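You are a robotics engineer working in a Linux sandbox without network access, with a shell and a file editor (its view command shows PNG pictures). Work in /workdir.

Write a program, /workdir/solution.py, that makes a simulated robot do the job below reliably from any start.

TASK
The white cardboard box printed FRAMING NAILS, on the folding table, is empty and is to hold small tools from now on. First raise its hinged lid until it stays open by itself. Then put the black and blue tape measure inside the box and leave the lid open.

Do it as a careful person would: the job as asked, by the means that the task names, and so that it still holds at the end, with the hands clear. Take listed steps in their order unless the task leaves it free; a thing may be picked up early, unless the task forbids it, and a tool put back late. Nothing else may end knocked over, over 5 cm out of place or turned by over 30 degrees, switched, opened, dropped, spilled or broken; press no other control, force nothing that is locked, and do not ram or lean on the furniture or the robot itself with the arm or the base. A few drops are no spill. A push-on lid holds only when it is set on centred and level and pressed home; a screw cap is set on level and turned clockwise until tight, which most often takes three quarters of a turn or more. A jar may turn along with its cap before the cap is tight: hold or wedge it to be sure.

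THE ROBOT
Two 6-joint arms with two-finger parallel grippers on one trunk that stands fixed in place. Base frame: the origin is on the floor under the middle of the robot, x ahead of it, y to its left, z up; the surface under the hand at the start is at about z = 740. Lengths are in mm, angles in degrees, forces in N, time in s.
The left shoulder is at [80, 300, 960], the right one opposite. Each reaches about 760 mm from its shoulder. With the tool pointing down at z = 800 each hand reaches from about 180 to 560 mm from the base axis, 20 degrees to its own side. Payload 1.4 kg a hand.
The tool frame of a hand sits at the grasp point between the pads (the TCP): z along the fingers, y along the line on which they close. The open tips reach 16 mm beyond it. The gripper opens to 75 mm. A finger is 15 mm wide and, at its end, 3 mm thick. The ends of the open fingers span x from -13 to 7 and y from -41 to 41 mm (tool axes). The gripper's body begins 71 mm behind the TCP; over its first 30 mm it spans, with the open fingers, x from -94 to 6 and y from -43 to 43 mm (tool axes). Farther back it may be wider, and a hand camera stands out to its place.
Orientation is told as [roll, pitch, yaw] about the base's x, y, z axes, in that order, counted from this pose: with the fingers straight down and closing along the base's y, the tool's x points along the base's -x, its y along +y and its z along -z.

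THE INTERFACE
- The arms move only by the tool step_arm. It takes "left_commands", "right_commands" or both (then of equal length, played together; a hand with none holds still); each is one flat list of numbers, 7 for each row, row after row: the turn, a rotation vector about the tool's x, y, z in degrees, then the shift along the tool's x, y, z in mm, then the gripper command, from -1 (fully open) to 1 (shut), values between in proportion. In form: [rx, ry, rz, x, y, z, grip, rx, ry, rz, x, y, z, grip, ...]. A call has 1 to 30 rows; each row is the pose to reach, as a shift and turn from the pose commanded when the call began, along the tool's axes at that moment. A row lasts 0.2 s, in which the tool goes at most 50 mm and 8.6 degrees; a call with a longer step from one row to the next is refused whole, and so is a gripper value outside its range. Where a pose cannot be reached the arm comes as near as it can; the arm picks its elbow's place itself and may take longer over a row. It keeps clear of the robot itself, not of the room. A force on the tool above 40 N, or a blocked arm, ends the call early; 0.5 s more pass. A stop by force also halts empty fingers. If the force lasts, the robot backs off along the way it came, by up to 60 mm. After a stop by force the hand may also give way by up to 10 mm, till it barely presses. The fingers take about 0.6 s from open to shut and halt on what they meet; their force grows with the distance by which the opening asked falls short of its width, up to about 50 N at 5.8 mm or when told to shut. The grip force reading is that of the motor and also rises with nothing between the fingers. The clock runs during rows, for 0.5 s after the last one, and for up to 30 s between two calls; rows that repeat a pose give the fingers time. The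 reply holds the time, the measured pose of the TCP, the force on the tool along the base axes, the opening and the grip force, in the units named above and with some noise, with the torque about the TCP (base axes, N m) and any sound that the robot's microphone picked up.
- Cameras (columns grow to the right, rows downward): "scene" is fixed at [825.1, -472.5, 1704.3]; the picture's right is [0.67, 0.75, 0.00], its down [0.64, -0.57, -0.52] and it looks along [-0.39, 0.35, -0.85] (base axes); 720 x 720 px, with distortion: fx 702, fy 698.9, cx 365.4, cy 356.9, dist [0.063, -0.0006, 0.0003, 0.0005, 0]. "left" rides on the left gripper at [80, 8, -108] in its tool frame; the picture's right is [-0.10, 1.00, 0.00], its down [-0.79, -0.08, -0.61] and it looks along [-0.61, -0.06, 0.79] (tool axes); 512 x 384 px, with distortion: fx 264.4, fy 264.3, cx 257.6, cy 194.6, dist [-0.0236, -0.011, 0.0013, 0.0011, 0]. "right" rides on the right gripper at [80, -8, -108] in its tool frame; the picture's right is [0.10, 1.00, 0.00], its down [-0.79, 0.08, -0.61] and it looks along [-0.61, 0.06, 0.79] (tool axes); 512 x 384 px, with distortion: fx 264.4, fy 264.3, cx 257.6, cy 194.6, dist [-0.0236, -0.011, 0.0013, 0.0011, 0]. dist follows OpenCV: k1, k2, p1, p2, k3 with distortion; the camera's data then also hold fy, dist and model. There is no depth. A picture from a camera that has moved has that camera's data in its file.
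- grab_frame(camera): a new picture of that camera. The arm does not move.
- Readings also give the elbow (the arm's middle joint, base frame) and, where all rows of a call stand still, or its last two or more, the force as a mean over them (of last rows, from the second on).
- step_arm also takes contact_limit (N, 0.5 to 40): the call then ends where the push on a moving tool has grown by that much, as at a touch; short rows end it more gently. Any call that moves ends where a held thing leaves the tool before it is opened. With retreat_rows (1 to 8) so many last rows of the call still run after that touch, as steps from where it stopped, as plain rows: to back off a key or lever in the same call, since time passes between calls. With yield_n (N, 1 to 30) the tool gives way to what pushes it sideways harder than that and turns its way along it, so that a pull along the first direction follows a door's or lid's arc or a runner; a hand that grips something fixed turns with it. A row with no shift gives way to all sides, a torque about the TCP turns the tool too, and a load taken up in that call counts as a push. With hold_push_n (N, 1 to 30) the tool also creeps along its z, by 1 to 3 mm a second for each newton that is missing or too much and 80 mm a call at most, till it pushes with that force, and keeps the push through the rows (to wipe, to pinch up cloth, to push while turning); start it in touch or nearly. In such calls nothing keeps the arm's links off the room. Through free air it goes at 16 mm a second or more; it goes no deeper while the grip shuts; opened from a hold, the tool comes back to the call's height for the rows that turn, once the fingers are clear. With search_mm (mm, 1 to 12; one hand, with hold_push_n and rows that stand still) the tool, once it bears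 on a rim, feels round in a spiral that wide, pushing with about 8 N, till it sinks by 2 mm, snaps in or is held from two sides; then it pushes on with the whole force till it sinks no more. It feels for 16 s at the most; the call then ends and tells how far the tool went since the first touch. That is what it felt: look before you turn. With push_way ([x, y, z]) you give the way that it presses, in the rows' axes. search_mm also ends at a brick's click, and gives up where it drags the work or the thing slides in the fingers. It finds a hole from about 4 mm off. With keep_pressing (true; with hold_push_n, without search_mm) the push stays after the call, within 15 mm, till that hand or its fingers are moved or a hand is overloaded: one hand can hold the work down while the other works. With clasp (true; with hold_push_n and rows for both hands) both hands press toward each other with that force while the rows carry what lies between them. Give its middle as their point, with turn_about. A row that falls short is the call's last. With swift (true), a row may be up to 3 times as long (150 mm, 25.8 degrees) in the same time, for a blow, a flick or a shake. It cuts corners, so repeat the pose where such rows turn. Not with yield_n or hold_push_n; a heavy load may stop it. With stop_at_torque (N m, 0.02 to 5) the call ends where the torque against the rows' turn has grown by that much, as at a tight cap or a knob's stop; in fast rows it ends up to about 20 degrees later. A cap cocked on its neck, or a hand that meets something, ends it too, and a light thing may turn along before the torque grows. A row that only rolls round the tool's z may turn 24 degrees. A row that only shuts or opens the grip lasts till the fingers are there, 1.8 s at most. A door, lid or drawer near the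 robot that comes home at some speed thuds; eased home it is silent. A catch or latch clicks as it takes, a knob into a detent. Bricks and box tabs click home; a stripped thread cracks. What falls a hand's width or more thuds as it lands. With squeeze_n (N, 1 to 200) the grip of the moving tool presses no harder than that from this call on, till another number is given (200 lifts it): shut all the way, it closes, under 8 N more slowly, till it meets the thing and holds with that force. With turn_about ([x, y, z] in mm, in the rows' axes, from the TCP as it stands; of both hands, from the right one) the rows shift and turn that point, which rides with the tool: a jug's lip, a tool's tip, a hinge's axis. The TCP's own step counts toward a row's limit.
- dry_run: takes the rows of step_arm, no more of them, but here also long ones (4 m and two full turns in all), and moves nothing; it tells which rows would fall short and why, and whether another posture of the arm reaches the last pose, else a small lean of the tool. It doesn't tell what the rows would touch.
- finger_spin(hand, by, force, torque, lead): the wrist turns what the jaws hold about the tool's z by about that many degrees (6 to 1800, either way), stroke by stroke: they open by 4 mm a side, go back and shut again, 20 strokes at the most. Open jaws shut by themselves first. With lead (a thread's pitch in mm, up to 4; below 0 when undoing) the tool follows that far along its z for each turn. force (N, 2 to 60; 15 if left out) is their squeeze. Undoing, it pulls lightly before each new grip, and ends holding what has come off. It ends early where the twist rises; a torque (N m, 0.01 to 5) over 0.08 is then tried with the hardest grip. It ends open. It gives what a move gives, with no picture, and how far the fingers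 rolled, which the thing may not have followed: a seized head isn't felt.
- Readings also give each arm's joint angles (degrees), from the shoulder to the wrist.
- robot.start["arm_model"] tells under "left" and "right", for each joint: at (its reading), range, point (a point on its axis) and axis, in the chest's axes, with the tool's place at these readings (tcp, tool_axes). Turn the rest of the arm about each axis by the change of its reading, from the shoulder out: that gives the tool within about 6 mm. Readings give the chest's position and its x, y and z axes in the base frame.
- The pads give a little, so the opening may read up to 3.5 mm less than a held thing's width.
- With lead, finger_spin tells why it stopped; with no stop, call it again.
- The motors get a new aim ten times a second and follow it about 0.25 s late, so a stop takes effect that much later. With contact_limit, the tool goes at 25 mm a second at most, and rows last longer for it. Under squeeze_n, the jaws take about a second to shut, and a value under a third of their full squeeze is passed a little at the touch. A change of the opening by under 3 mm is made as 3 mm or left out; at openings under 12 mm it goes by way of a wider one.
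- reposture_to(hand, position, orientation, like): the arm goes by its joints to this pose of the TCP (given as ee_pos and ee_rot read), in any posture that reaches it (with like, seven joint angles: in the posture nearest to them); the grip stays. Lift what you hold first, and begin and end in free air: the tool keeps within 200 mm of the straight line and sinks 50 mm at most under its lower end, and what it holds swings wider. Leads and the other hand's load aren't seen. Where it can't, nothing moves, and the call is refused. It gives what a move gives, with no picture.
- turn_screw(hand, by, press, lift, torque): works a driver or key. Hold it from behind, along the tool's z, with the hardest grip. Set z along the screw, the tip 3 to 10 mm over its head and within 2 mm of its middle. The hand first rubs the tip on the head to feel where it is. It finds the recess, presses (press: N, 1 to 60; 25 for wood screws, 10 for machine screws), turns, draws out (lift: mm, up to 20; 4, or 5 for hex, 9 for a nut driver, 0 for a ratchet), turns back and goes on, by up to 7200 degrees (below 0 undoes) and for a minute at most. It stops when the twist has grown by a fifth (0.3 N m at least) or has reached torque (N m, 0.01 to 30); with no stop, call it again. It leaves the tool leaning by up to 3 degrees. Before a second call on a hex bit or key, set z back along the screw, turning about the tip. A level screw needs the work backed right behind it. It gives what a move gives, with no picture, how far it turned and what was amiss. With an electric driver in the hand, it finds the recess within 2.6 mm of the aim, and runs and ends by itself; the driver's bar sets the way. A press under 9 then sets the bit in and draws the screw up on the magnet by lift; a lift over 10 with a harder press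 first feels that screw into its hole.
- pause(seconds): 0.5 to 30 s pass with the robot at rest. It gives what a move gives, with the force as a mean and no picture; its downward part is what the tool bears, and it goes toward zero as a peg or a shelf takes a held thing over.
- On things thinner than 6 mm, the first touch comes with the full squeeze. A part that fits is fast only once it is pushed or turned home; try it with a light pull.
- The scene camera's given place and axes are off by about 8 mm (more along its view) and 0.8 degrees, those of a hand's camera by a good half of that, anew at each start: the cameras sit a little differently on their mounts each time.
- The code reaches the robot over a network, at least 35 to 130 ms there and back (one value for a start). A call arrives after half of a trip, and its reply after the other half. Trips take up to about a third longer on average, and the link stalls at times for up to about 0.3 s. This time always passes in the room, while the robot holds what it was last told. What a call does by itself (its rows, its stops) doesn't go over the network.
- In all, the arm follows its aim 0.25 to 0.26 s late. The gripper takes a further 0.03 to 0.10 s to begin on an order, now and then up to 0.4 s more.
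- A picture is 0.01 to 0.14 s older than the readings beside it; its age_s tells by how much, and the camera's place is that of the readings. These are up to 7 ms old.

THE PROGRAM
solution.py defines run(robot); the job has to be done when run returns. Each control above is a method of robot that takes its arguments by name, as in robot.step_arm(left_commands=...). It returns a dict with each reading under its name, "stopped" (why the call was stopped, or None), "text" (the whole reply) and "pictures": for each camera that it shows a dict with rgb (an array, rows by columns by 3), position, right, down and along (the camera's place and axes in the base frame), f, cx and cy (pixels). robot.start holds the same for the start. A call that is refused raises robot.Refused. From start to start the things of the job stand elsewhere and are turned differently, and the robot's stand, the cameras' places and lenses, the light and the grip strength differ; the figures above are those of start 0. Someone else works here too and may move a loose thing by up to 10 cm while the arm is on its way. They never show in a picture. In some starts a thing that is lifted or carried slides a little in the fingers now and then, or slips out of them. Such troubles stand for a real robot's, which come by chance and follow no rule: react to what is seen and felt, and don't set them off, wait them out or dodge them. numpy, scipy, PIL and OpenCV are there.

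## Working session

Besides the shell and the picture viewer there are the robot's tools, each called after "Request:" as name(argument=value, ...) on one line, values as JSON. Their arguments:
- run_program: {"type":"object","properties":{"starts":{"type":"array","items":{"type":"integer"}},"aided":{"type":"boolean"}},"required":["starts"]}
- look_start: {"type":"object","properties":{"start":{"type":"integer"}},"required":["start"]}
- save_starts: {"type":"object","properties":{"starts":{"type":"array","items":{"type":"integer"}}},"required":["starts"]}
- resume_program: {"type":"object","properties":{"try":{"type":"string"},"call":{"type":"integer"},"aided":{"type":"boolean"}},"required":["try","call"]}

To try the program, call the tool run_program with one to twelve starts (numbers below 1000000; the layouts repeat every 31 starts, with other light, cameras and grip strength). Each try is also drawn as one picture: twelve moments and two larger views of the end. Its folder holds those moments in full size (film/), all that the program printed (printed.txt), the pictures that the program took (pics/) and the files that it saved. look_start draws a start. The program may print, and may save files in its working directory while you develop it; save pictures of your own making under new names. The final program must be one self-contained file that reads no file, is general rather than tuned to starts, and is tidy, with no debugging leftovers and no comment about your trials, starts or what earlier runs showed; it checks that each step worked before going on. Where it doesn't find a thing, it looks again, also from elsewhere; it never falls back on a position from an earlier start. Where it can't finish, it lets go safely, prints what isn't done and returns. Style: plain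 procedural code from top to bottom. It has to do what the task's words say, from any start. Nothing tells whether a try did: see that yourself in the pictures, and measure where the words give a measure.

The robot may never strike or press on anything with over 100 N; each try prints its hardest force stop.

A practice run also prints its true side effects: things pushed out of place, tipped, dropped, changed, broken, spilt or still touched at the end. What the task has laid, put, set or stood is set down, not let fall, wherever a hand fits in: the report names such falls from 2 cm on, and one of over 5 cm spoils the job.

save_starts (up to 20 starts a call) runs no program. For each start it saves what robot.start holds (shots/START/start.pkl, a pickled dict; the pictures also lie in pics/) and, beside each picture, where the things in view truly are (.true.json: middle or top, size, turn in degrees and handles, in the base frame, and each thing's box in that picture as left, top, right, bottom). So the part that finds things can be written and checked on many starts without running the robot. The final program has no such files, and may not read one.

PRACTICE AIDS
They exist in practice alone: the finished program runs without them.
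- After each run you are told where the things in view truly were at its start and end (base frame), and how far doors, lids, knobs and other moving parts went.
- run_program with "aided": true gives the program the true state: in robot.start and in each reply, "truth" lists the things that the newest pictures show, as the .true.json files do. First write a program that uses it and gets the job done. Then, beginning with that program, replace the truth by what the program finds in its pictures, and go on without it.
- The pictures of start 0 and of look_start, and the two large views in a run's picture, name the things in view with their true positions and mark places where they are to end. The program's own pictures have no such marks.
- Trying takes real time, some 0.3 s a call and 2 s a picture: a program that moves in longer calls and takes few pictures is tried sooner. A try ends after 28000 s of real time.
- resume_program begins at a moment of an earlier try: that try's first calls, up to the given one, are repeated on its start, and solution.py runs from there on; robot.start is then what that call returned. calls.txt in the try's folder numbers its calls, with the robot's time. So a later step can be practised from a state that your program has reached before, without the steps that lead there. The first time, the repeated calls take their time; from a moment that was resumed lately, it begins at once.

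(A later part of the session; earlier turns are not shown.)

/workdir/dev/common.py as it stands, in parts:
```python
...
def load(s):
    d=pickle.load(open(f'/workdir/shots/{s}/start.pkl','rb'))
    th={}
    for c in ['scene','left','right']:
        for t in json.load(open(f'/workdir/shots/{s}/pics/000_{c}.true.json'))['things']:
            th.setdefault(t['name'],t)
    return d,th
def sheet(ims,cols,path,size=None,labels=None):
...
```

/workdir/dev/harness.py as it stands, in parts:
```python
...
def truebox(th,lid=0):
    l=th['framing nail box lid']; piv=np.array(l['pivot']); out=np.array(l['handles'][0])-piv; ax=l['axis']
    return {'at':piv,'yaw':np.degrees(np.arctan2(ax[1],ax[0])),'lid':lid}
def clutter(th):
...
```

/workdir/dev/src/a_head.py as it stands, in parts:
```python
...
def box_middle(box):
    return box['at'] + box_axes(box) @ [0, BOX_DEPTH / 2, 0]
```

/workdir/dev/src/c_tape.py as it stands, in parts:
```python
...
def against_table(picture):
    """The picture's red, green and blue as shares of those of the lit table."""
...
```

```bash
cd /workdir/dev && cat src/d_plan.py src/e_move.py
```

```text
# ---------------------------------------------------------------- the arms

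DOWN = np.diag([-1.0, 1.0, -1.0])
SHOULDERS = {'left': np.array([60.0, 300.0, 960.0]), 'right': np.array([60.0, -300.0, 960.0])}
SHOULDER_OFFSET, UPPER_ARM, FOREARM, WRIST_LINK, FOREARM_CRANK = 20.0, 264.0, 252.3, 73.8, 13.8
WRIST_CENTRE = np.array([-43.2, 0.0, -166.8])
JOINT_LOW = np.array([-140, -88, 2, -88, -88, -118])
JOINT_HIGH = np.array([140, 118, 175, 88, 88, 118])
JOINT_FRICTION = np.array([0.15, 0.45, 0.3, 0.35, 0.27, 0.25])
FULL_OPENING = 75.0
FINGERTIP = np.array([0.0, 0.0, 16.0])

# Balls (x, y, z, radius) that cover the hand, in the tool frame; a finger's y counts from its pad.
FINGER_BALLS = np.array([[-2, 1, 10, 7], [-7, 2, -2, 11], [-6, 6, -19, 12], [-25, 3, -17, 10], [-9, 12, -40, 16],
                         [-38, 10, -39, 14], [-9, 16, -56, 16], [-45, 16, -57, 16], [-78, 16, -55, 16]], float)
BODY_BALLS = np.array([[-17, 26, -78, 23], [-17, -26, -78, 23], [-70, 26, -78, 25], [-70, -26, -78, 25],
                       [-43, 0, -105, 33], [-43, 0, -140, 32], [-43, 0, -170, 34],
                       [5, 0, -118, 10], [25, 0, -118, 10], [45, 0, -118, 10], [65, 0, -119, 11], [92, 0, -121, 23]], float)
FINGER_COUNT = 2 * len(FINGER_BALLS)
CAMERA_BALLS = slice(FINGER_COUNT + 8, FINGER_COUNT + len(BODY_BALLS))
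WRIST_BALLS = slice(FINGER_COUNT + len(BODY_BALLS), FINGER_COUNT + len(BODY_BALLS) + 5)


def joints_for(hand, position, axes):
    """Joint angles for tool poses, and how many degrees of room the tightest joint has left."""
    wrist = position + axes @ WRIST_CENTRE - SHOULDERS[hand]
    swing = np.arctan2(wrist[..., 1], wrist[..., 0])
    local = inverse(turn(Z, np.degrees(swing))) @ axes
    side = np.arcsin(np.clip(local[..., 1, 2], -1, 1))
    pitch = np.arctan2(local[..., 0, 2], local[..., 2, 2]) % (2 * np.pi)
    roll = np.arctan2(local[..., 1, 0], local[..., 1, 1])
    out = np.hypot(wrist[..., 0], wrist[..., 1]) - SHOULDER_OFFSET - WRIST_LINK * np.sin(pitch)
    up = wrist[..., 2] - WRIST_LINK * np.cos(pitch)
    bend = np.arccos(np.clip((out ** 2 + up ** 2 - UPPER_ARM ** 2 - FOREARM ** 2) / (2 * UPPER_ARM * FOREARM), -1, 1))
    lean = np.arctan2(out, up) - np.arctan2(FOREARM * np.sin(bend), UPPER_ARM + FOREARM * np.cos(bend))
    joints = np.degrees(np.stack([swing, lean, bend, pitch - lean - bend, side, roll], -1))
    joints += [0, 0, FOREARM_CRANK, -FOREARM_CRANK, 0, 0]
    stretch_left = (UPPER_ARM + FOREARM - np.hypot(out, up)) / 2
    return joints, np.minimum(np.minimum(joints - JOINT_LOW, JOINT_HIGH - joints).min(-1), stretch_left)


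def arm_frames(hand, joints):
    """The tool's pose at the joint angles, and the centres of balls that cover the arm behind the hand."""
    swing = turn(Z, joints[..., 0])
    pitches = np.cumsum(joints[..., 1:4], -1) - [0, FOREARM_CRANK, 0]
    upper, fore, link = (swing @ turn(Y, pitches[..., k]) for k in range(3))
    shoulder = SHOULDERS[hand] + SHOULDER_OFFSET * swing[..., 0]
    elbow = shoulder + UPPER_ARM * upper[..., 2]
    knuckle = elbow + FOREARM * fore[..., 2]
    wrist = knuckle + WRIST_LINK * link[..., 2]
    axes = link @ turn(-X, joints[..., 4]) @ turn(Z, joints[..., 5])
    centres = [wrist - 62 * link[..., 0], knuckle] + [knuckle + (elbow - knuckle) * k / 5 for k in range(1, 6)]
    return wrist - axes @ WRIST_CENTRE, axes, np.stack(centres, -2)


def arm_balls(hand, joints, opening, held=()):
    """Centres and radii of balls that cover the fingers, the hand, the arm and what is held, in that order."""
    position, axes, arm = arm_frames(hand, joints)
    finger = FINGER_BALLS + [0, opening / 2, 0, 0]
    tool = np.vstack([finger, finger * [1, -1, 1, 1], BODY_BALLS, np.reshape(held, (-1, 4))])
    centres = position[..., None, :] + tool[:, :3] @ inverse(axes)
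    cut = FINGER_COUNT + len(BODY_BALLS)
    return (np.concatenate([centres[..., :cut, :], arm, centres[..., cut:, :]], -2),
            np.r_[tool[:cut, 3], 38, 48, np.full(5, 44), tool[cut:, 3]])


# ---------------------------------------------------------------- what is in the way

def block(middle, half, axes=np.eye(3), rounding=0.0):
    return np.asarray(middle, float), axes, np.asarray(half, float), rounding


def wall_blocks(box):
    axes, low = box_axes(box), -BOX_HEIGHT / 2
    ends = [block(box['at'] + axes @ [x, BOX_DEPTH / 2, low], [1.5, BOX_DEPTH / 2, -low], axes)
            for x in (1.5 - BOX_HALF_LENGTH, BOX_HALF_LENGTH - 1.5)]
    return ends + [block(box['at'] + axes @ [0, y, low], [BOX_HALF_LENGTH, 1.5, -low], axes) for y in (1.5, BOX_DEPTH - 1.5)]


def lid_blocks(box):
    axes = lid_axes(box)
    return [block(box['at'] + axes @ [0, reach / 2, 1], [half, reach / 2, 1], axes)
            for half, reach in ((BOX_HALF_LENGTH, BOX_DEPTH), (TAB_HALF_WIDTH, TAB_END))]


def tape_blocks(tape):
    return [block(tape['at'], TAPE_HALF - 10, tape['axes'], 10)] if tape else []


def room_blocks(world, hand):
    """The robot's stand, its other arm and the tall things on the table."""
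    other = HANDS[1 - HANDS.index(hand)]
    centres, radii = arm_balls(other, joints_for(other, *world['pose'][other])[0], FULL_OPENING)
    coarse = [4, 13, FINGER_COUNT + 4, CAMERA_BALLS.stop - 1, WRIST_BALLS.start, WRIST_BALLS.start + 1, -4, -2]
    stand = [block([0, 0, 865], [125, 420, 30]), block([0, 0, 1200], [0, 0, 400], rounding=35)]
    return stand + [block(centres[k], [0, 0, 0], rounding=radii[k] + 35) for k in coarse] + world['tall']


def gaps(centres, radii, blocks):
    """How far each ball is from the nearest block."""
    nearest = np.full(centres.shape[:-1], 1e3)
    for middle, axes, half, rounding in blocks:
        outside = np.maximum(np.abs((centres - middle) @ axes) - half, 0)
        nearest = np.minimum(nearest, np.sqrt(np.einsum('...i,...i', outside, outside)) - rounding)
    return nearest - radii


def clearance(centres, radii, blocks, skip_fingers=False):
    """The least gap between an arm and the blocks, the low things on the table, or its own camera."""
    gap = gaps(centres, radii, blocks)
    hand = slice(FINGER_COUNT, WRIST_BALLS.stop)
    gap[..., hand] = np.minimum(gap[..., hand], centres[..., hand, 2] - radii[hand] - TABLE - LOW_CLUTTER)
    between = np.linalg.norm(centres[..., CAMERA_BALLS, None, :] - centres[..., None, WRIST_BALLS, :], axis=-1)
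    own = (between - radii[CAMERA_BALLS, None] - radii[WRIST_BALLS]).min((-1, -2))
    return np.minimum(gap[..., FINGER_COUNT if skip_fingers else 0:].min(-1), 3 * own)


LOW_CLUTTER = 30.0


def shortfall(value, least, plenty):
    """A cost that is 0 where the value is plenty, 1 where it is just enough, and rises steeply below that."""
    lack = np.maximum(plenty - value, 0) / (plenty - least)
    return lack ** 2 + 100 * (lack > 1)


def plan_way(world, hand, goal, opening, blocks, held=()):
    """Joint angles along a way from the hand's present pose to the goal that keeps clear, or None."""
    start = joints_for(hand, *world['pose'][hand])[0]
    chance = np.random.default_rng(0)
    scatter = chance.normal(size=(400, 2, 6)) * np.linspace(0, 1, 400)[:, None, None] * [22, 22, 22, 30, 25, 25]
    along = chance.uniform(0, 0.4, (400, 2, 1)) * [[1], [-1]] + [[0], [1]]
    vias = np.clip(start + (goal - start) * along + scatter, JOINT_LOW + [8, 8, 35, 8, 8, 8], JOINT_HIGH - 8)
    corners = np.concatenate([np.tile(start, (400, 1, 1)), vias, np.tile(goal, (400, 1, 1))], 1)
    share = np.linspace(0, 1, 12, endpoint=False)[:, None]
    ways = (corners[:, :-1, None] * (1 - share) + corners[:, 1:, None] * share).reshape(400, -1, 6)
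    ways = np.concatenate([ways, corners[:, -1:]], 1)
    centres, radii = arm_balls(hand, ways, opening, held)
    gap = np.minimum(clearance(centres, radii, blocks), (centres[..., 2] - radii).min(-1) - TABLE - LOW_CLUTTER)
    travelled = np.cumsum(np.linalg.norm(np.diff(centres, axis=1, prepend=centres[:, :1]), axis=-1).max(-1), 1)
    left = travelled[:, -1:] - travelled
    wanted = np.minimum(60, np.minimum(gap[:, :1] + 0.4 * travelled, gap[:, -1:] + 0.4 * left))
    cost = travelled[:, -1] / 400 + (np.maximum(wanted - gap, 0).max(1) / 15) ** 2
    cost += 100 * (gap < np.minimum(wanted - 4, 15)).any(1)
    return ways[cost.argmin()] if cost.min() < 100 else None


# ---------------------------------------------------------------- planning the lid

def shut_finger_skin():
    """Points on the outside of the shut fingers, from their tip."""
    back = np.arange(0, 75, 2.0)
    flare = np.interp(back, [0, 6, 16, 43, 56, 61], [-9, -13, -22, -43, -65, -90])
    half = np.interp(back, [0, 11, 21, 35, 56, 66], [3, 5.5, 7.5, 13, 25, 30])
    return np.array([[x, side * y, -b] for b, f, h in zip(back, flare, half) for side in (1, -1)
                     for x, y in ((6, h), (6, h / 3), ((6 + f) / 2, h), (f, 0.6 * h))])


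SKIN = shut_finger_skin()


def depth_under_lid(axes, reach, aside=0.0):
    """How far under the lid the fingertip is when the fingers touch it; axes and reach are the lid's."""
    skin = SKIN @ inverse(axes)
    x, y = np.abs(skin[..., 0] + aside), skin[..., 1] + reach[..., None]
    under = ((x < TAB_HALF_WIDTH) & (y < TAB_END)) | ((x < BOX_HALF_LENGTH) & (y < BOX_DEPTH))
    return np.where(under, skin[..., 2], -100).max(-1)


def hooking_ways(box):
    """Ways to raise the lid with the shut fingertips under its tab, in the box's frame.

    Gives the tool's axes, its places (outside, under the tab, along the arc, backed off), the lid's
    angle at each place, and a cost that grows where the finger is steep or has little hold.
    """
    heading, tilt, roll = grid(range(-90, 91, 10), range(30, 81, 5), range(-180, 180, 10)).T
    axes = turn(Z, heading - 90) @ turn(-Y, tilt) @ DOWN @ turn(Z, roll)
    skin = SKIN @ inverse(axes)
    first = BOX_DEPTH + 1 - np.where(skin[..., 2] < 45, skin[..., 1], 100).min(-1)

    def reach(angle):
        inward = np.interp(angle, [72, 100], [0, 1]) if box['lid'] < 20 else 1
        return (first - np.interp(angle, [8, 65], [-1, 4])) * (1 - inward) + 145 * inward

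    on_lid, start = turn(X, box['lid']).T @ axes, reach(box['lid'])
    depth = depth_under_lid(on_lid, start)
    slope = np.hypot((depth - depth_under_lid(on_lid, start + 8)) / 8,
                     (depth_under_lid(on_lid, start, 6) - depth_under_lid(on_lid, start, -6)) / 12)
    hold = sum(depth_under_lid(on_lid, start + miss) > -50 for miss in range(1, 15))
    cost = shortfall(-slope, -1.8, -0.5) + shortfall(-depth, -40, -15) + shortfall(hold, 9, 13)
    axes, first, cost = axes[cost < 100], first[cost < 100], cost[cost < 100]
    angles = np.linspace(box['lid'], LID_AIM, int(np.ceil((LID_AIM - box['lid']) / 9)) + 1)
    arc = [np.c_[0 * first, reach(a), -depth_under_lid(turn(X, a).T @ axes, reach(a))] @ turn(X, a).T for a in angles]
    lid = turn(X, box['lid'])
    under = arc[0] - np.interp(box['lid'], [20, 35], [12, 35]) * lid[:, 2] - lid[:, 1]
    back = -axes[:, :, 2] * [1, 1, 0] / np.linalg.norm(axes[:, :2, 2], axis=1, keepdims=True)
    tips = [under + (back * [45, 15, 0] + [0, 20 if box['lid'] < 20 else 45, 0]) @ lid.T, under] + arc + [arc[-1] - 45 * turn(X, LID_AIM)[:, 2]]
    return axes, np.stack(tips, 1) - (axes @ FINGERTIP)[:, None], np.r_[angles[0], angles[0], angles, LID_AIM], cost


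def marks_in_view(world, hand, position, axes, box):
    """How well the hand's camera, with the fingers shut, would see the lettering from these poses."""
    camera = world['mount'][hand]
    lid = lid_axes(box)
    points = (box['at'] + MARK_POINTS @ lid.T - position[..., None, :]) @ axes
    rays = points - camera['position']
    rays /= np.linalg.norm(rays, axis=-1, keepdims=True)
    seen = in_picture(camera, project(camera, points), 30)
    for ball in np.vstack([FINGER_BALLS, FINGER_BALLS * [1, -1, 1, 1], BODY_BALLS[:4]]):
        seen &= np.linalg.norm(np.cross(rays, ball[:3] - camera['position']), axis=-1) > ball[3] + 4
    facing = -np.einsum('...mi,...i->...m', rays, lid[:, 2] @ axes)
    return (seen * np.clip((facing - 0.3) / 0.3, 0, 1)).sum(-1)


def plan_look_at_lid(world, hand, outside, axes, blocks):
    """A pose near the start of the hooking from which the hand's camera reads the lettering well."""
    box = world['box']
    up, back, inward, dip = grid((50, 80, 110, 140), (0, 40, 80), (0, 40, 80), (0, 15, 30)).T
    lid = lid_axes(box)
    level = np.cross(axes[:, 2], -Z)
    looks = turn(level / np.linalg.norm(level), dip) @ axes
    places = outside + up[:, None] * Z - back[:, None] * axes[:, 2] - inward[:, None] * lid[:, 1]
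    joints, room = joints_for(hand, places, looks)
    cost = 3 * shortfall(marks_in_view(world, hand, places, looks, box), 10, 45) + shortfall(room, 5, 12)
    cost += shortfall(clearance(*arm_balls(hand, joints, 0), blocks), 20, 40)
    cost += np.linalg.norm(places - outside, axis=1) / 150 + dip / 40
    return cost.min(), (places[cost.argmin()], looks[cost.argmin()])


def plan_lid(world):
    """The hand, the pose to look from and the way of the tool that raise the lid best, or None."""
    box = world['box']
    axes, places, angles, cost = hooking_ways(box)
    tool_axes, tool_places = box_axes(box) @ axes, box['at'] + places @ box_axes(box).T
    plans = []
    for hand in HANDS:
        joints, room = joints_for(hand, tool_places, np.repeat(tool_axes[:, None], len(angles), 1))
        good = np.flatnonzero(room.min(1) > 2)
        centres, radii = arm_balls(hand, joints[good], 0)
        around = room_blocks(world, hand) + tape_blocks(world['tape'])
        near_box = np.min([clearance(centres[:, k], radii, wall_blocks(box) + lid_blocks(dict(box, lid=angle)), True)
                           for k, angle in enumerate(angles)], 0)
        total = cost[good] + 2 * shortfall(room[good].min(1), 2, 16) + 4 * shortfall(near_box, 4, 30)
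        total += 2 * shortfall(clearance(centres, radii, around).min(1), 15, 60)
        for k in np.argsort(total)[:8]:
            way = good[k]
            look_cost, look = plan_look_at_lid(world, hand, tool_places[way, 0], tool_axes[way],
                                               around + wall_blocks(box) + lid_blocks(box))
            plans.append({'cost': total[k] + look_cost, 'hand': hand, 'look': look, 'axes': axes[way],
                          'places': places[way], 'angles': angles[:],
                          'dbg': (cost[way], room[way].min(), near_box[k], clearance(centres[k], radii, around).min(), look_cost)})
    best = min(plans, key=lambda plan: plan['cost'], default=None)
    return best if best and best['cost'] < 100 else None


# ---------------------------------------------------------------- moving

def note(world, reply):
    """Keep the newest readings."""
    for hand in HANDS:
        if hand + '_ee_pos' in reply:
            axes = Rotation.from_euler('xyz', reply[hand + '_ee_rot'], degrees=True).as_matrix() @ DOWN
            world['pose'][hand] = np.array(reply[hand + '_ee_pos'], float), axes
            world['opening'][hand] = float(reply[hand + '_opening'])
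    world['reply'] = reply
    return reply


def corrected(world, camera, picture):
    """The picture with its camera's place put right, as far as that is known by now."""
    if camera == 'scene':
        return dict(picture, position=picture['position'] + world['scene_error'])
    if world['opening'][camera] > FULL_OPENING - 1:
        world['finger_match'][camera] += finger_match(dict(world['mount'][camera], rgb=picture['rgb']))
    error = MOUNT_ERRORS[world['finger_match'][camera].argmax()]
    return dict(picture, position=picture['position'] - world['pose'][camera][1] @ error)


def snap(world, camera):
    return corrected(world, camera, note(world, world['robot'].grab_frame(camera=camera))['pictures'][camera])


def move(world, hand, poses, opening, step=25.0, rest=0, **limits):
    """Take the tool through the poses, leading each joint by its friction; tells whether it went without a stop."""
    way = [world['pose'][hand]]
    for position, axes in poses:
        last_position, last_axes = way[-1]
        twist = Rotation.from_matrix(last_axes.T @ axes).as_rotvec(degrees=True)
        count = int(max(np.linalg.norm(position - last_position) / step, np.linalg.norm(twist) / 6)) + 1
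        way += [(last_position + share * (position - last_position),
                 last_axes @ Rotation.from_rotvec(share * twist, degrees=True).as_matrix())
                for share in np.arange(1, count + 1) / count]
    joints = joints_for(hand, *map(np.array, zip(*way + way[-1:] * rest)))[0]
    lead = [world['lead'][hand]]
    for change in np.diff(joints, axis=0):
        lead.append(np.clip(lead[-1] + 3 * change, -JOINT_FRICTION, JOINT_FRICTION))
    positions, axes, _ = arm_frames(hand, np.clip(joints + lead, JOINT_LOW, JOINT_HIGH))
    for first in range(0, len(joints) - 1, 30):
        part = slice(first + 1, first + 31)
        turns = Rotation.from_matrix(axes[first].T @ axes[part]).as_rotvec(degrees=True)
        rows = np.c_[turns, (positions[part] - positions[first]) @ axes[first],
                     np.full(len(turns), 1 - 2 * opening / FULL_OPENING)]
        reply = note(world, world['robot'].step_arm(**{hand + '_commands': rows.ravel().tolist()}, **limits))
        world['lead'][hand] = np.zeros(6) if reply['stopped'] else lead[part][-1]
        if reply['stopped']:
            dbg(world, hand, 'STOP ' + str(reply['stopped']))
            return False
    return True


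def settle(world, hand, pose, opening, within=2.0):
    """Make up for the sag and friction of the joints; tells whether the tool is about at the pose."""
    for _ in range(3):
        if np.linalg.norm(world['pose'][hand][0] - pose[0]) < within or not move(world, hand, [pose], opening):
            break
    return np.linalg.norm(world['pose'][hand][0] - pose[0]) < 10


def travel(world, hand, pose, opening, blocks, held=()):
    """Go to a pose by a way that keeps clear of the blocks; tells whether the tool got there."""
    way = plan_way(world, hand, joints_for(hand, *pose)[0], max(opening, world['opening'][hand]), blocks, held)
    if way is None:
        dbg(world, hand, 'NO WAY')
        return False
    positions, axes, _ = arm_frames(hand, way)
    effort = np.maximum(np.linalg.norm(np.diff(positions, axis=0), axis=1) / 27, angle_between(axes[1:], axes[:-1]) / 5.5)
    effort = np.r_[0, np.cumsum(effort + 1e-6)]
    even = np.linspace(0, effort[-1], int(effort[-1]) + 2)[1:]
    positions, axes, _ = arm_frames(hand, np.stack([np.interp(even, effort, angles) for angles in way.T], 1))
    return move(world, hand, zip(positions, axes), opening, 30) and settle(world, hand, pose, opening, 5)


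def all_blocks(world, hand):
    box = world['box']
    return room_blocks(world, hand) + tape_blocks(world['tape']) + (wall_blocks(box) + lid_blocks(box) if box else [])


def park(world, hand):
    """Fold the arm away to its own side, where it hides the least from the scene camera."""
    side = np.sign(SHOULDERS[hand][1])
    joints = np.array([[side * swing, -25, 115, 55, 0, 0] for swing in (45, 30, 60, 15, 75, 90)], float)
    centres, radii = arm_balls(hand, joints, FULL_OPENING)
    sights = [box_middle(world['box']) if world['box'] else np.array([450.0, 0, TABLE])]
    sights += [world['tape']['at']] if world['tape'] else []
    cost = 0.05 * np.arange(len(joints)) + shortfall(clearance(centres, radii, all_blocks(world, hand)), 20, 70)
    for sight in sights:
        ray = (world['eye'] - sight) / np.linalg.norm(world['eye'] - sight)
        aside = (np.linalg.norm(np.cross(centres - sight, ray), axis=-1) - radii).min(-1)
        cost += (np.maximum(170 - aside, 0) / 100) ** 2
    return travel(world, hand, arm_frames(hand, joints[cost.argmin()])[:2], FULL_OPENING, all_blocks(world, hand))
```

```bash
cd /workdir/dev && cat e7.py dbg.py harness.py common.py
```

```text
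def scene_box(pic):
    b = search_lettering(pic, [480, 0], 450, np.arange(0, 360, 5))
    n, o, A = fit_lettering(pic, b['at'], lid_axes(b), 15)
    mid = point_at_height(pic, project(pic, o + A @ [0, 80.5, 2]), 827) - 2 * Z; yaw = np.degrees(np.arctan2(A[1, 0], A[0, 0]))
    return {'at': mid - turn(Z, yaw) @ [0, 80.5, 0], 'yaw': yaw, 'lid': 0.0}

def run(robot):
    world = {'robot': robot, 'pose': {}, 'opening': {}, 'tall': [], 'box': None, 'tape': None, 'scene_error': np.zeros(3),
             'lead': {h: np.zeros(6) for h in HANDS}, 'finger_match': {h: -(MOUNT_ERRORS ** 2).sum(1) / 5000 for h in HANDS}}
    start = note(world, robot.start)
    world['eye'] = np.asarray(start['pictures']['scene']['position'])
    world['mount'] = {h: seen_from(start['pictures'][h], *world['pose'][h]) for h in HANDS}
    for h in HANDS: corrected(world, h, start['pictures'][h])
    world['box'] = scene_box(start['pictures']['scene'])
    t = thing(world, 'tape measure'); world['tape'] = {'at': np.array(t['centre']), 'axes': turn(Z, t['yaw'])}
    for hand in HANDS:
        ok = park(world, hand)
        if not ok: dbg(world, hand, 'park failed')
    pics = {}
    for c in ('left', 'right', 'scene'):
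        pics[c] = snap(world, c); thing(world, '')
    pickle.dump({'pictures': pics, 'truth': world['truth'], 'pose': world['pose']}, open('parked.pkl', 'wb'))
    world['box'] = box = scene_box(pics['scene'])
    for n in ('blue water beaker', 'black tool case'):
        t = thing(world, n)
        if t: world['tall'].append(block(np.array(t['centre']) + [0, 0, 15], np.array(t['size']) / 2 + [0, 0, 15], turn(Z, t['yaw'])))
    plan = plan_lid(world); hand = plan['hand']
    z = plan['axes'][:, 2]
    dbg(world, hand, 'plan %.1f head %.0f tilt %.0f %s' % (plan['cost'], np.degrees(np.arctan2(z[0], -z[1])), np.degrees(np.arccos(-z[2])), np.round(plan['dbg'], 1)))
    if not travel(world, hand, plan['look'], 0, all_blocks(world, hand)): dbg(world, hand, 'travel failed')
    B = box_axes(box)
    def measure(tag):
        n, o, A = read_lid_from_hand(snap(world, hand), box)
        if n < 5:
            dbg(world, hand, tag + ' no fit'); return
        p, R = world['pose'][hand]
        origin = p - B @ A.T @ (p - o); E = B @ A.T
        tb = true_box(world)
        dbg(world, hand, '%s n=%d dp=%s dr=%s' % (tag, n, ((tb['at'] - origin) @ B).round(1), Rotation.from_matrix(E).as_rotvec(degrees=True).round(1)))
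        return origin, E
    origin, E = measure('look')
    axes = E.T @ B @ plan['axes']
    way = [(origin + B @ p, axes) for p in plan['places']]
    err = lambda pose: ((world['pose'][hand][0] - pose[0]) @ B).round(1)
    above = (way[0][0] + 50 * Z, axes)
    move(world, hand, [above], 0); e = err(above); measure('above %s' % e)
    move(world, hand, way[:1], 0); e = err(way[0]); settle(world, hand, way[0], 0, 3); dbg(world, hand, 'outside %s %s' % (e, err(way[0])))
    move(world, hand, way[1:2], 0, 10); e = err(way[1]); settle(world, hand, way[1], 0, 2.5); snap(world, 'scene'); dbg(world, hand, 'under %s %s' % (e, err(way[1])))
    mids = []
    for k in range(2, len(way) - 1, 3):
        part = way[k:min(k + 3, len(way) - 1)]
        move(world, hand, part, 0, 14); dbg(world, hand, 'arc %.0f err %s' % (plan['angles'][k + len(part) - 1], err(part[-1])))
        pic = snap(world, 'scene'); mids.append((pic, true_box(world)))
    move(world, hand, way[-1:], 0)
    box['lid'] = LID_AIM
    dbg(world, hand, 'park %s' % park(world, hand))
    pic = snap(world, 'scene')
    pickle.dump({'picture': pic, 'truth': world['reply']['truth'], 'box': box, 'mids': mids, 'true': true_box(world), 'pose': world['pose']}, open('open.pkl', 'wb'))

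def thing(world, name):
    for t in world['reply'].get('truth') or []:
        world.setdefault('truth', {})[t['name']] = t
    return world.get('truth', {}).get(name)

def true_box(world):
    l = thing(world, 'framing nail box lid')
    if l: return {'at': np.array(l['pivot']), 'yaw': np.degrees(np.arctan2(l['axis'][1], l['axis'][0])), 'lid': l['now']}

def dbg(world, hand, text):
    b = true_box(world); r = world['reply']; t = thing(world, 'tape measure')
    extra = ''
    if b:
        b0 = world.setdefault('box0', b)
        extra = ' | lid %.0f shift %s %.0f' % (b['lid'], ((b['at'] - b0['at']) @ box_axes(b0)).round(), (b['yaw'] - b0['yaw'] + 180) % 360 - 180)
    if t and (t['centre'], t['yaw'], t['tilt']) != world.get('tape_was'):
        extra += ' tape %s %s %s' % (t['centre'], t['yaw'], t['tilt']); world['tape_was'] = (t['centre'], t['yaw'], t['tilt'])
    world['time'] = r.get('time', world.get('time', 0))
    open('log.txt', 'a').write('%5.1f %s %s%s\n' % (world['time'], hand[0], text, extra))
from common import *
import time,glob
exec(''.join(open(f).read() for f in sorted(glob.glob('/workdir/dev/src/[a-e]_*.py'))))
from lib0 import pose_of
def truebox(th,lid=0):
    l=th['framing nail box lid']; piv=np.array(l['pivot']); out=np.array(l['handles'][0])-piv; ax=l['axis']
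    return {'at':piv,'yaw':np.degrees(np.arctan2(ax[1],ax[0])),'lid':lid}
def clutter(th):
    # true clutter, completed from the fixed furniture layout
    ref=load(0)[1]; extra=load(16)[1]; e21=load(21)[1]
    def T(t): 
        M=np.eye(4); M[:3,:3]=turn(Z,t['yaw']); M[:3,3]=t['centre']; return M
    allt={n:(T(t),t['size']) for n,t in ref.items() if 'size' in t}
    for src,via in ((extra,'blue water beaker'),(e21,'black tool case')):
        G=T(ref[via])@np.linalg.inv(T(src[via]))
        for n,t in src.items():
            if 'size' in t and n not in allt: allt[n]=(G@T(t),t['size'])
    via=[n for n in ('hammer','blue water beaker','black tool case') if n in th][0]
    G=T(th[via])@np.linalg.inv(allt[via][0]); out={}
    for n,(M,sz) in allt.items():
        if n in('tape measure','framing nail box') or 'screw'==n[-5:]: continue
        M=G@M; h=np.array(sz)/2
        if n=='black tool case': M[2,3]+=15; h[2]+=15
        out[n]=block(M[:3,3],[0,0,h[2]-20],rounding=55) if 'beaker' in n else block(M[:3,3],h,M[:3,:3])
    return out
def mount(d,h):
    p,R=pose_of(d,h); pic=d['pictures'][h]
    return dict(pic,position=(pic['position']-p)@R,**{n:pic[n]@R for n in('right','down','along')})
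def trueworld(s):
    d,th=load(s); t=th['tape measure']; cl=clutter(th)
    w={'box':truebox(th),'tape':{'at':np.array(t['centre']),'axes':turn(Z,t['yaw'])},'tall':[cl['blue water beaker']],'mount':{h:mount(d,h) for h in HANDS},
       'pose':{h:arm_frames(h,np.array([sw,-25,115,55,0,0.]))[:2] for h,sw in (('left',45),('right',-45))}}
    return w,cl,d,th
import pickle, json, numpy as np, cv2
from PIL import Image, ImageDraw
def load(s):
    d=pickle.load(open(f'/workdir/shots/{s}/start.pkl','rb'))
    th={}
    for c in ['scene','left','right']:
        for t in json.load(open(f'/workdir/shots/{s}/pics/000_{c}.true.json'))['things']:
            th.setdefault(t['name'],t)
    return d,th
def sheet(ims,cols,path,size=None,labels=None):
    ims=[Image.fromarray(i) if isinstance(i,np.ndarray) else i for i in ims]
    if size: ims=[i.resize(size,Image.LANCZOS) for i in ims]
    w=max(i.size[0] for i in ims);h=max(i.size[1] for i in ims)
    rows=(len(ims)+cols-1)//cols
    W=Image.new('RGB',(w*cols,h*rows))
    for k,i in enumerate(ims):
        i=i.convert('RGB')
        if labels: ImageDraw.Draw(i).text((4,4),str(labels[k]),fill=(255,255,0))
        W.paste(i,((k%cols)*w,(k//cols)*h))
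    W.save(path)
```

View /workdir/start0/pics/000_scene.png

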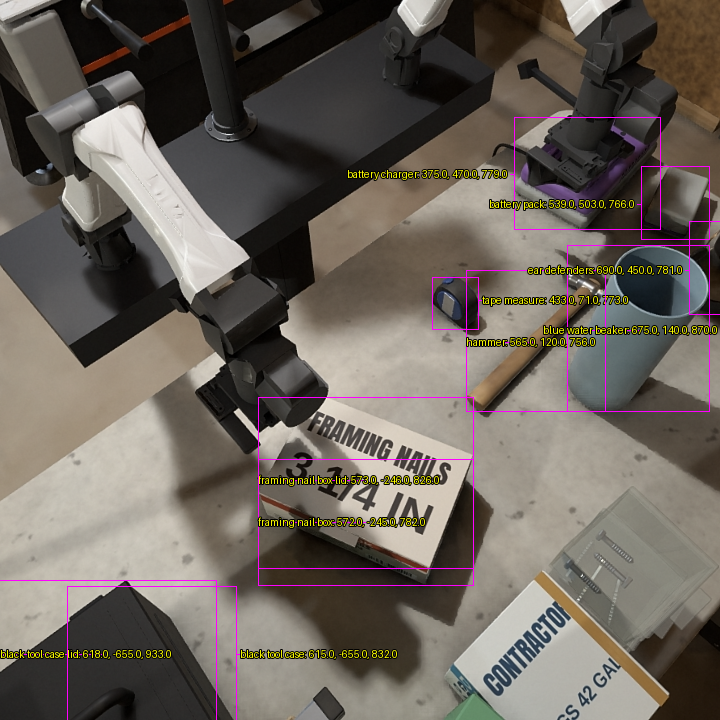

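```bash
cd /workdir/dev && cat > z.py <<'E'
from harness import *
for s in range(31):
    d,th=load(s); cl=clutter(th); b=truebox(th)
    tc=cl['black tool case']; bk=cl['blue water beaker']
    yaw=np.degrees(np.arctan2(tc[1][1,0],tc[1][0,0]))
    print(s,'case',tc[0].round(),tc[2].round(),round(yaw),'beaker',bk[0].round(),'box',box_middle(b)[:2].round(),round(b['yaw']),'tape',np.round(th['tape measure']['centre'][:2]), 'eye',np.round(d['pictures']['scene']['position']))
d,th=load(0)
for n,b in clutter(th).items(): print(n,b[0].round(),b[2].round())
E
python z.py
```

```text
0 case [ 615. -655.  847.] [110. 100. 108.] 87 beaker [675. 140. 870.] box [ 572. -245.] -156 tape [433.  71.] eye [ 825. -472. 1704.]
1 case [ 615. -605.  847.] [110. 100. 108.] 87 beaker [675. 190. 870.] box [ 624. -176.] 116 tape [378. 191.] eye [ 879. -440. 1683.]
2 case [ 615. -605.  847.] [110. 100. 108.] 87 beaker [675. 190. 870.] box [ 464. -206.] 99 tape [447. 116.] eye [1093.   64. 1482.]
3 case [ 565. -605.  847.] [110. 100. 108.] 87 beaker [625. 190. 870.] box [ 456. -204.] -173 tape [241.  88.] eye [1331.  388. 1592.]
4 case [ 615. -605.  847.] [110. 100. 108.] 87 beaker [675. 190. 870.] box [ 606. -223.] 124 tape [397. 203.] eye [1177.  -91. 1571.]
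5 case [ 615. -655.  847.] [110. 100. 108.] 87 beaker [675. 140. 870.] box [ 374. -246.] 156 tape [448.  91.] eye [  89. -802. 1942.]
6 case [ 615. -605.  847.] [110. 100. 108.] 87 beaker [675. 190. 870.] box [ 539. -156.] -131 tape [390. 203.] eye [ 926.  566. 1459.]
7 case [ 565. -655.  847.] [110. 100. 108.] 87 beaker [625. 140. 870.] box [ 470. -197.] 4 tape [406. 123.] eye [ 884.  512. 1422.]
8 case [ 615. -605.  847.] [110. 100. 108.] 87 beaker [675. 190. 870.] box [ 586. -222.] -1 tape [344.   1.] eye [ 796. -649. 2007.]
9 case [ 615. -655.  847.] [110. 100. 108.] 87 beaker [675. 140. 870.] box [ 543. -332.] -28 tape [ 367. -102.] eye [ 519. -718. 1764.]
10 case [ 565. -555.  847.] [110. 100. 108.] 87 beaker [625. 240. 870.] box [ 549. -122.] -148 tape [296. 138.] eye [ 762. -350. 1726.]
11 case [ 615. -605.  847.] [110. 100. 108.] 87 beaker [675. 190. 870.] box [ 535. -200.] -38 tape [431. 134.] eye [ 728. -511. 1681.]
12 case [ 615. -605.  847.] [110. 100. 108.] 87 beaker [675. 190. 870.] box [ 463. -252.] -161 tape [342.   9.] eye [1099.  115. 1494.]
13 case [ 615. -605.  847.] [110. 100. 108.] 87 beaker [675. 190. 870.] box [ 474. -103.] -177 tape [343.  59.] eye [ 681. -372. 1652.]
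14 case [ 615. -605.  847.] [110. 100. 108.] 87 beaker [675. 190. 870.] box [ 539. -189.] 152 tape [303. 141.] eye [ 851. -240. 1752.]
15 case [ 615. -655.  847.] [110. 100. 108.] 87 beaker [675. 140. 870.] box [ 383. -261.] 18 tape [397. -94.] eye [ 965.  324. 1972.]
16 case [862.   7. 847.] [110. 100. 108.] 132 beaker [343. 612. 870.] box [484. 139.] 15 tape [224. 311.] eye [ 843. -206. 1622.]
17 case [ 615. -605.  847.] [110. 100. 108.] 87 beaker [675. 190. 870.] box [ 465. -184.] -167 tape [439. 174.] eye [ 741. -409. 1662.]
18 case [ 615. -505.  847.] [110. 100. 108.] 87 beaker [675. 290. 870.] box [383. -90.] -67 tape [372. 211.] eye [ 726. -490. 1496.]
19 case [ 615. -555.  847.] [110. 100. 108.] 87 beaker [675. 240. 870.] box [ 426. -100.] 158 tape [438. 155.] eye [ 923.  374. 1446.]
20 case [ 615. -605.  847.] [110. 100. 108.] 87 beaker [675. 190. 870.] box [ 537. -200.] 180 tape [455. 136.] eye [ 646. -491. 1669.]
21 case [ 361. -580.  847.] [110. 100. 108.] 42 beaker [966. -60. 870.] box [ 466. -126.] -24 tape [659. 164.] eye [1127.  119. 1398.]
22 case [898. -29. 847.] [110. 100. 108.] 132 beaker [379. 576. 870.] box [482. 148.] -8 tape [232. 232.] eye [1015. -198. 1443.]
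23 case [ 615. -505.  847.] [110. 100. 108.] 87 beaker [675. 290. 870.] box [ 584. -124.] -38 tape [436. 313.] eye [ 602. -478. 1712.]
24 case [ 615. -605.  847.] [110. 100. 108.] 87 beaker [675. 190. 870.] box [ 602. -164.] 41 tape [432.  16.] eye [ 886. -466. 1644.]
25 case [ 615. -605.  847.] [110. 100. 108.] 87 beaker [675. 190. 870.] box [ 503. -183.] 165 tape [305.   9.] eye [1092.  188. 1476.]
26 case [ 615. -605.  847.] [110. 100. 108.] 87 beaker [675. 190. 870.] box [ 431. -193.] -56 tape [416. 153.] eye [ 849.  141. 1699.]
27 case [ 565. -655.  847.] [110. 100. 108.] 87 beaker [625. 140. 870.] box [ 469. -199.] 26 tape [260.  -3.] eye [ 644. -467. 1722.]
28 case [ 615. -555.  847.] [110. 100. 108.] 87 beaker [675. 240. 870.] box [ 465. -148.] 10 tape [435.  98.] eye [ 931.  298. 1546.]
29 case [ 615. -555.  847.] [110. 100. 108.] 87 beaker [675. 240. 870.] box [ 410. -176.] 87 tape [440. 182.] eye [ 980. -115. 1517.]
30 case [ 565. -605.  847.] [110. 100. 108.] 87 beaker [625. 190. 870.] box [ 521. -174.] 88 tape [355. 162.] eye [ 665. -499. 1647.]
battery charger [375. 470. 779.] [125.  75.  39.]
hammer [565. 120. 756.] [155.  53.  16.]
battery pack [539. 503. 766.] [55. 36. 26.]
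blue water beaker [675. 140. 870.] [  0.   0. 110.]
ear defenders [690. 450. 781.] [63. 96. 41.]
black tool case [ 615. -655.  847.] [110. 100. 108.]
short lag screw tub [ 865. -105.  856.] [58. 58. 35.]
long lag screw tub [ 865. -105.  775.] [58. 58. 35.]
contractor bag box [ 889. -255.  800.] [75. 85. 60.]
spirit level [ 750. -650.  854.] [200.  14.  25.]
level rest block [ 749. -655.  784.] [165.  25.  44.]
```

```bash
cd /workdir/dev && cat > z.py <<'E'
from harness import *
ims=[]
for s in (6,23,11,29,3,16,21,8):
    P=pickle.load(open(f'/workdir/runs/009_start{s}/parked.pkl','rb'))
    for c in ('scene','right'):
        pic=P['pictures'][c]; r,g,b=against_table(pic)+0.03
        im=pic['rgb'].copy()
        blue=b>1.2*r; dark=(g<0.36)&(b>0.93*r)
        im[dark]=(im[dark]*0.5+[120,0,0]); im[blue]=(im[blue]*0.5+[0,0,120])
        ims.append(cv2.resize(im,(400,400) if c=='scene' else (400,300)))
sheet(ims[::2]+ims[1::2],4,'z.png')
E
python z.py
```

```text
(no output)
```

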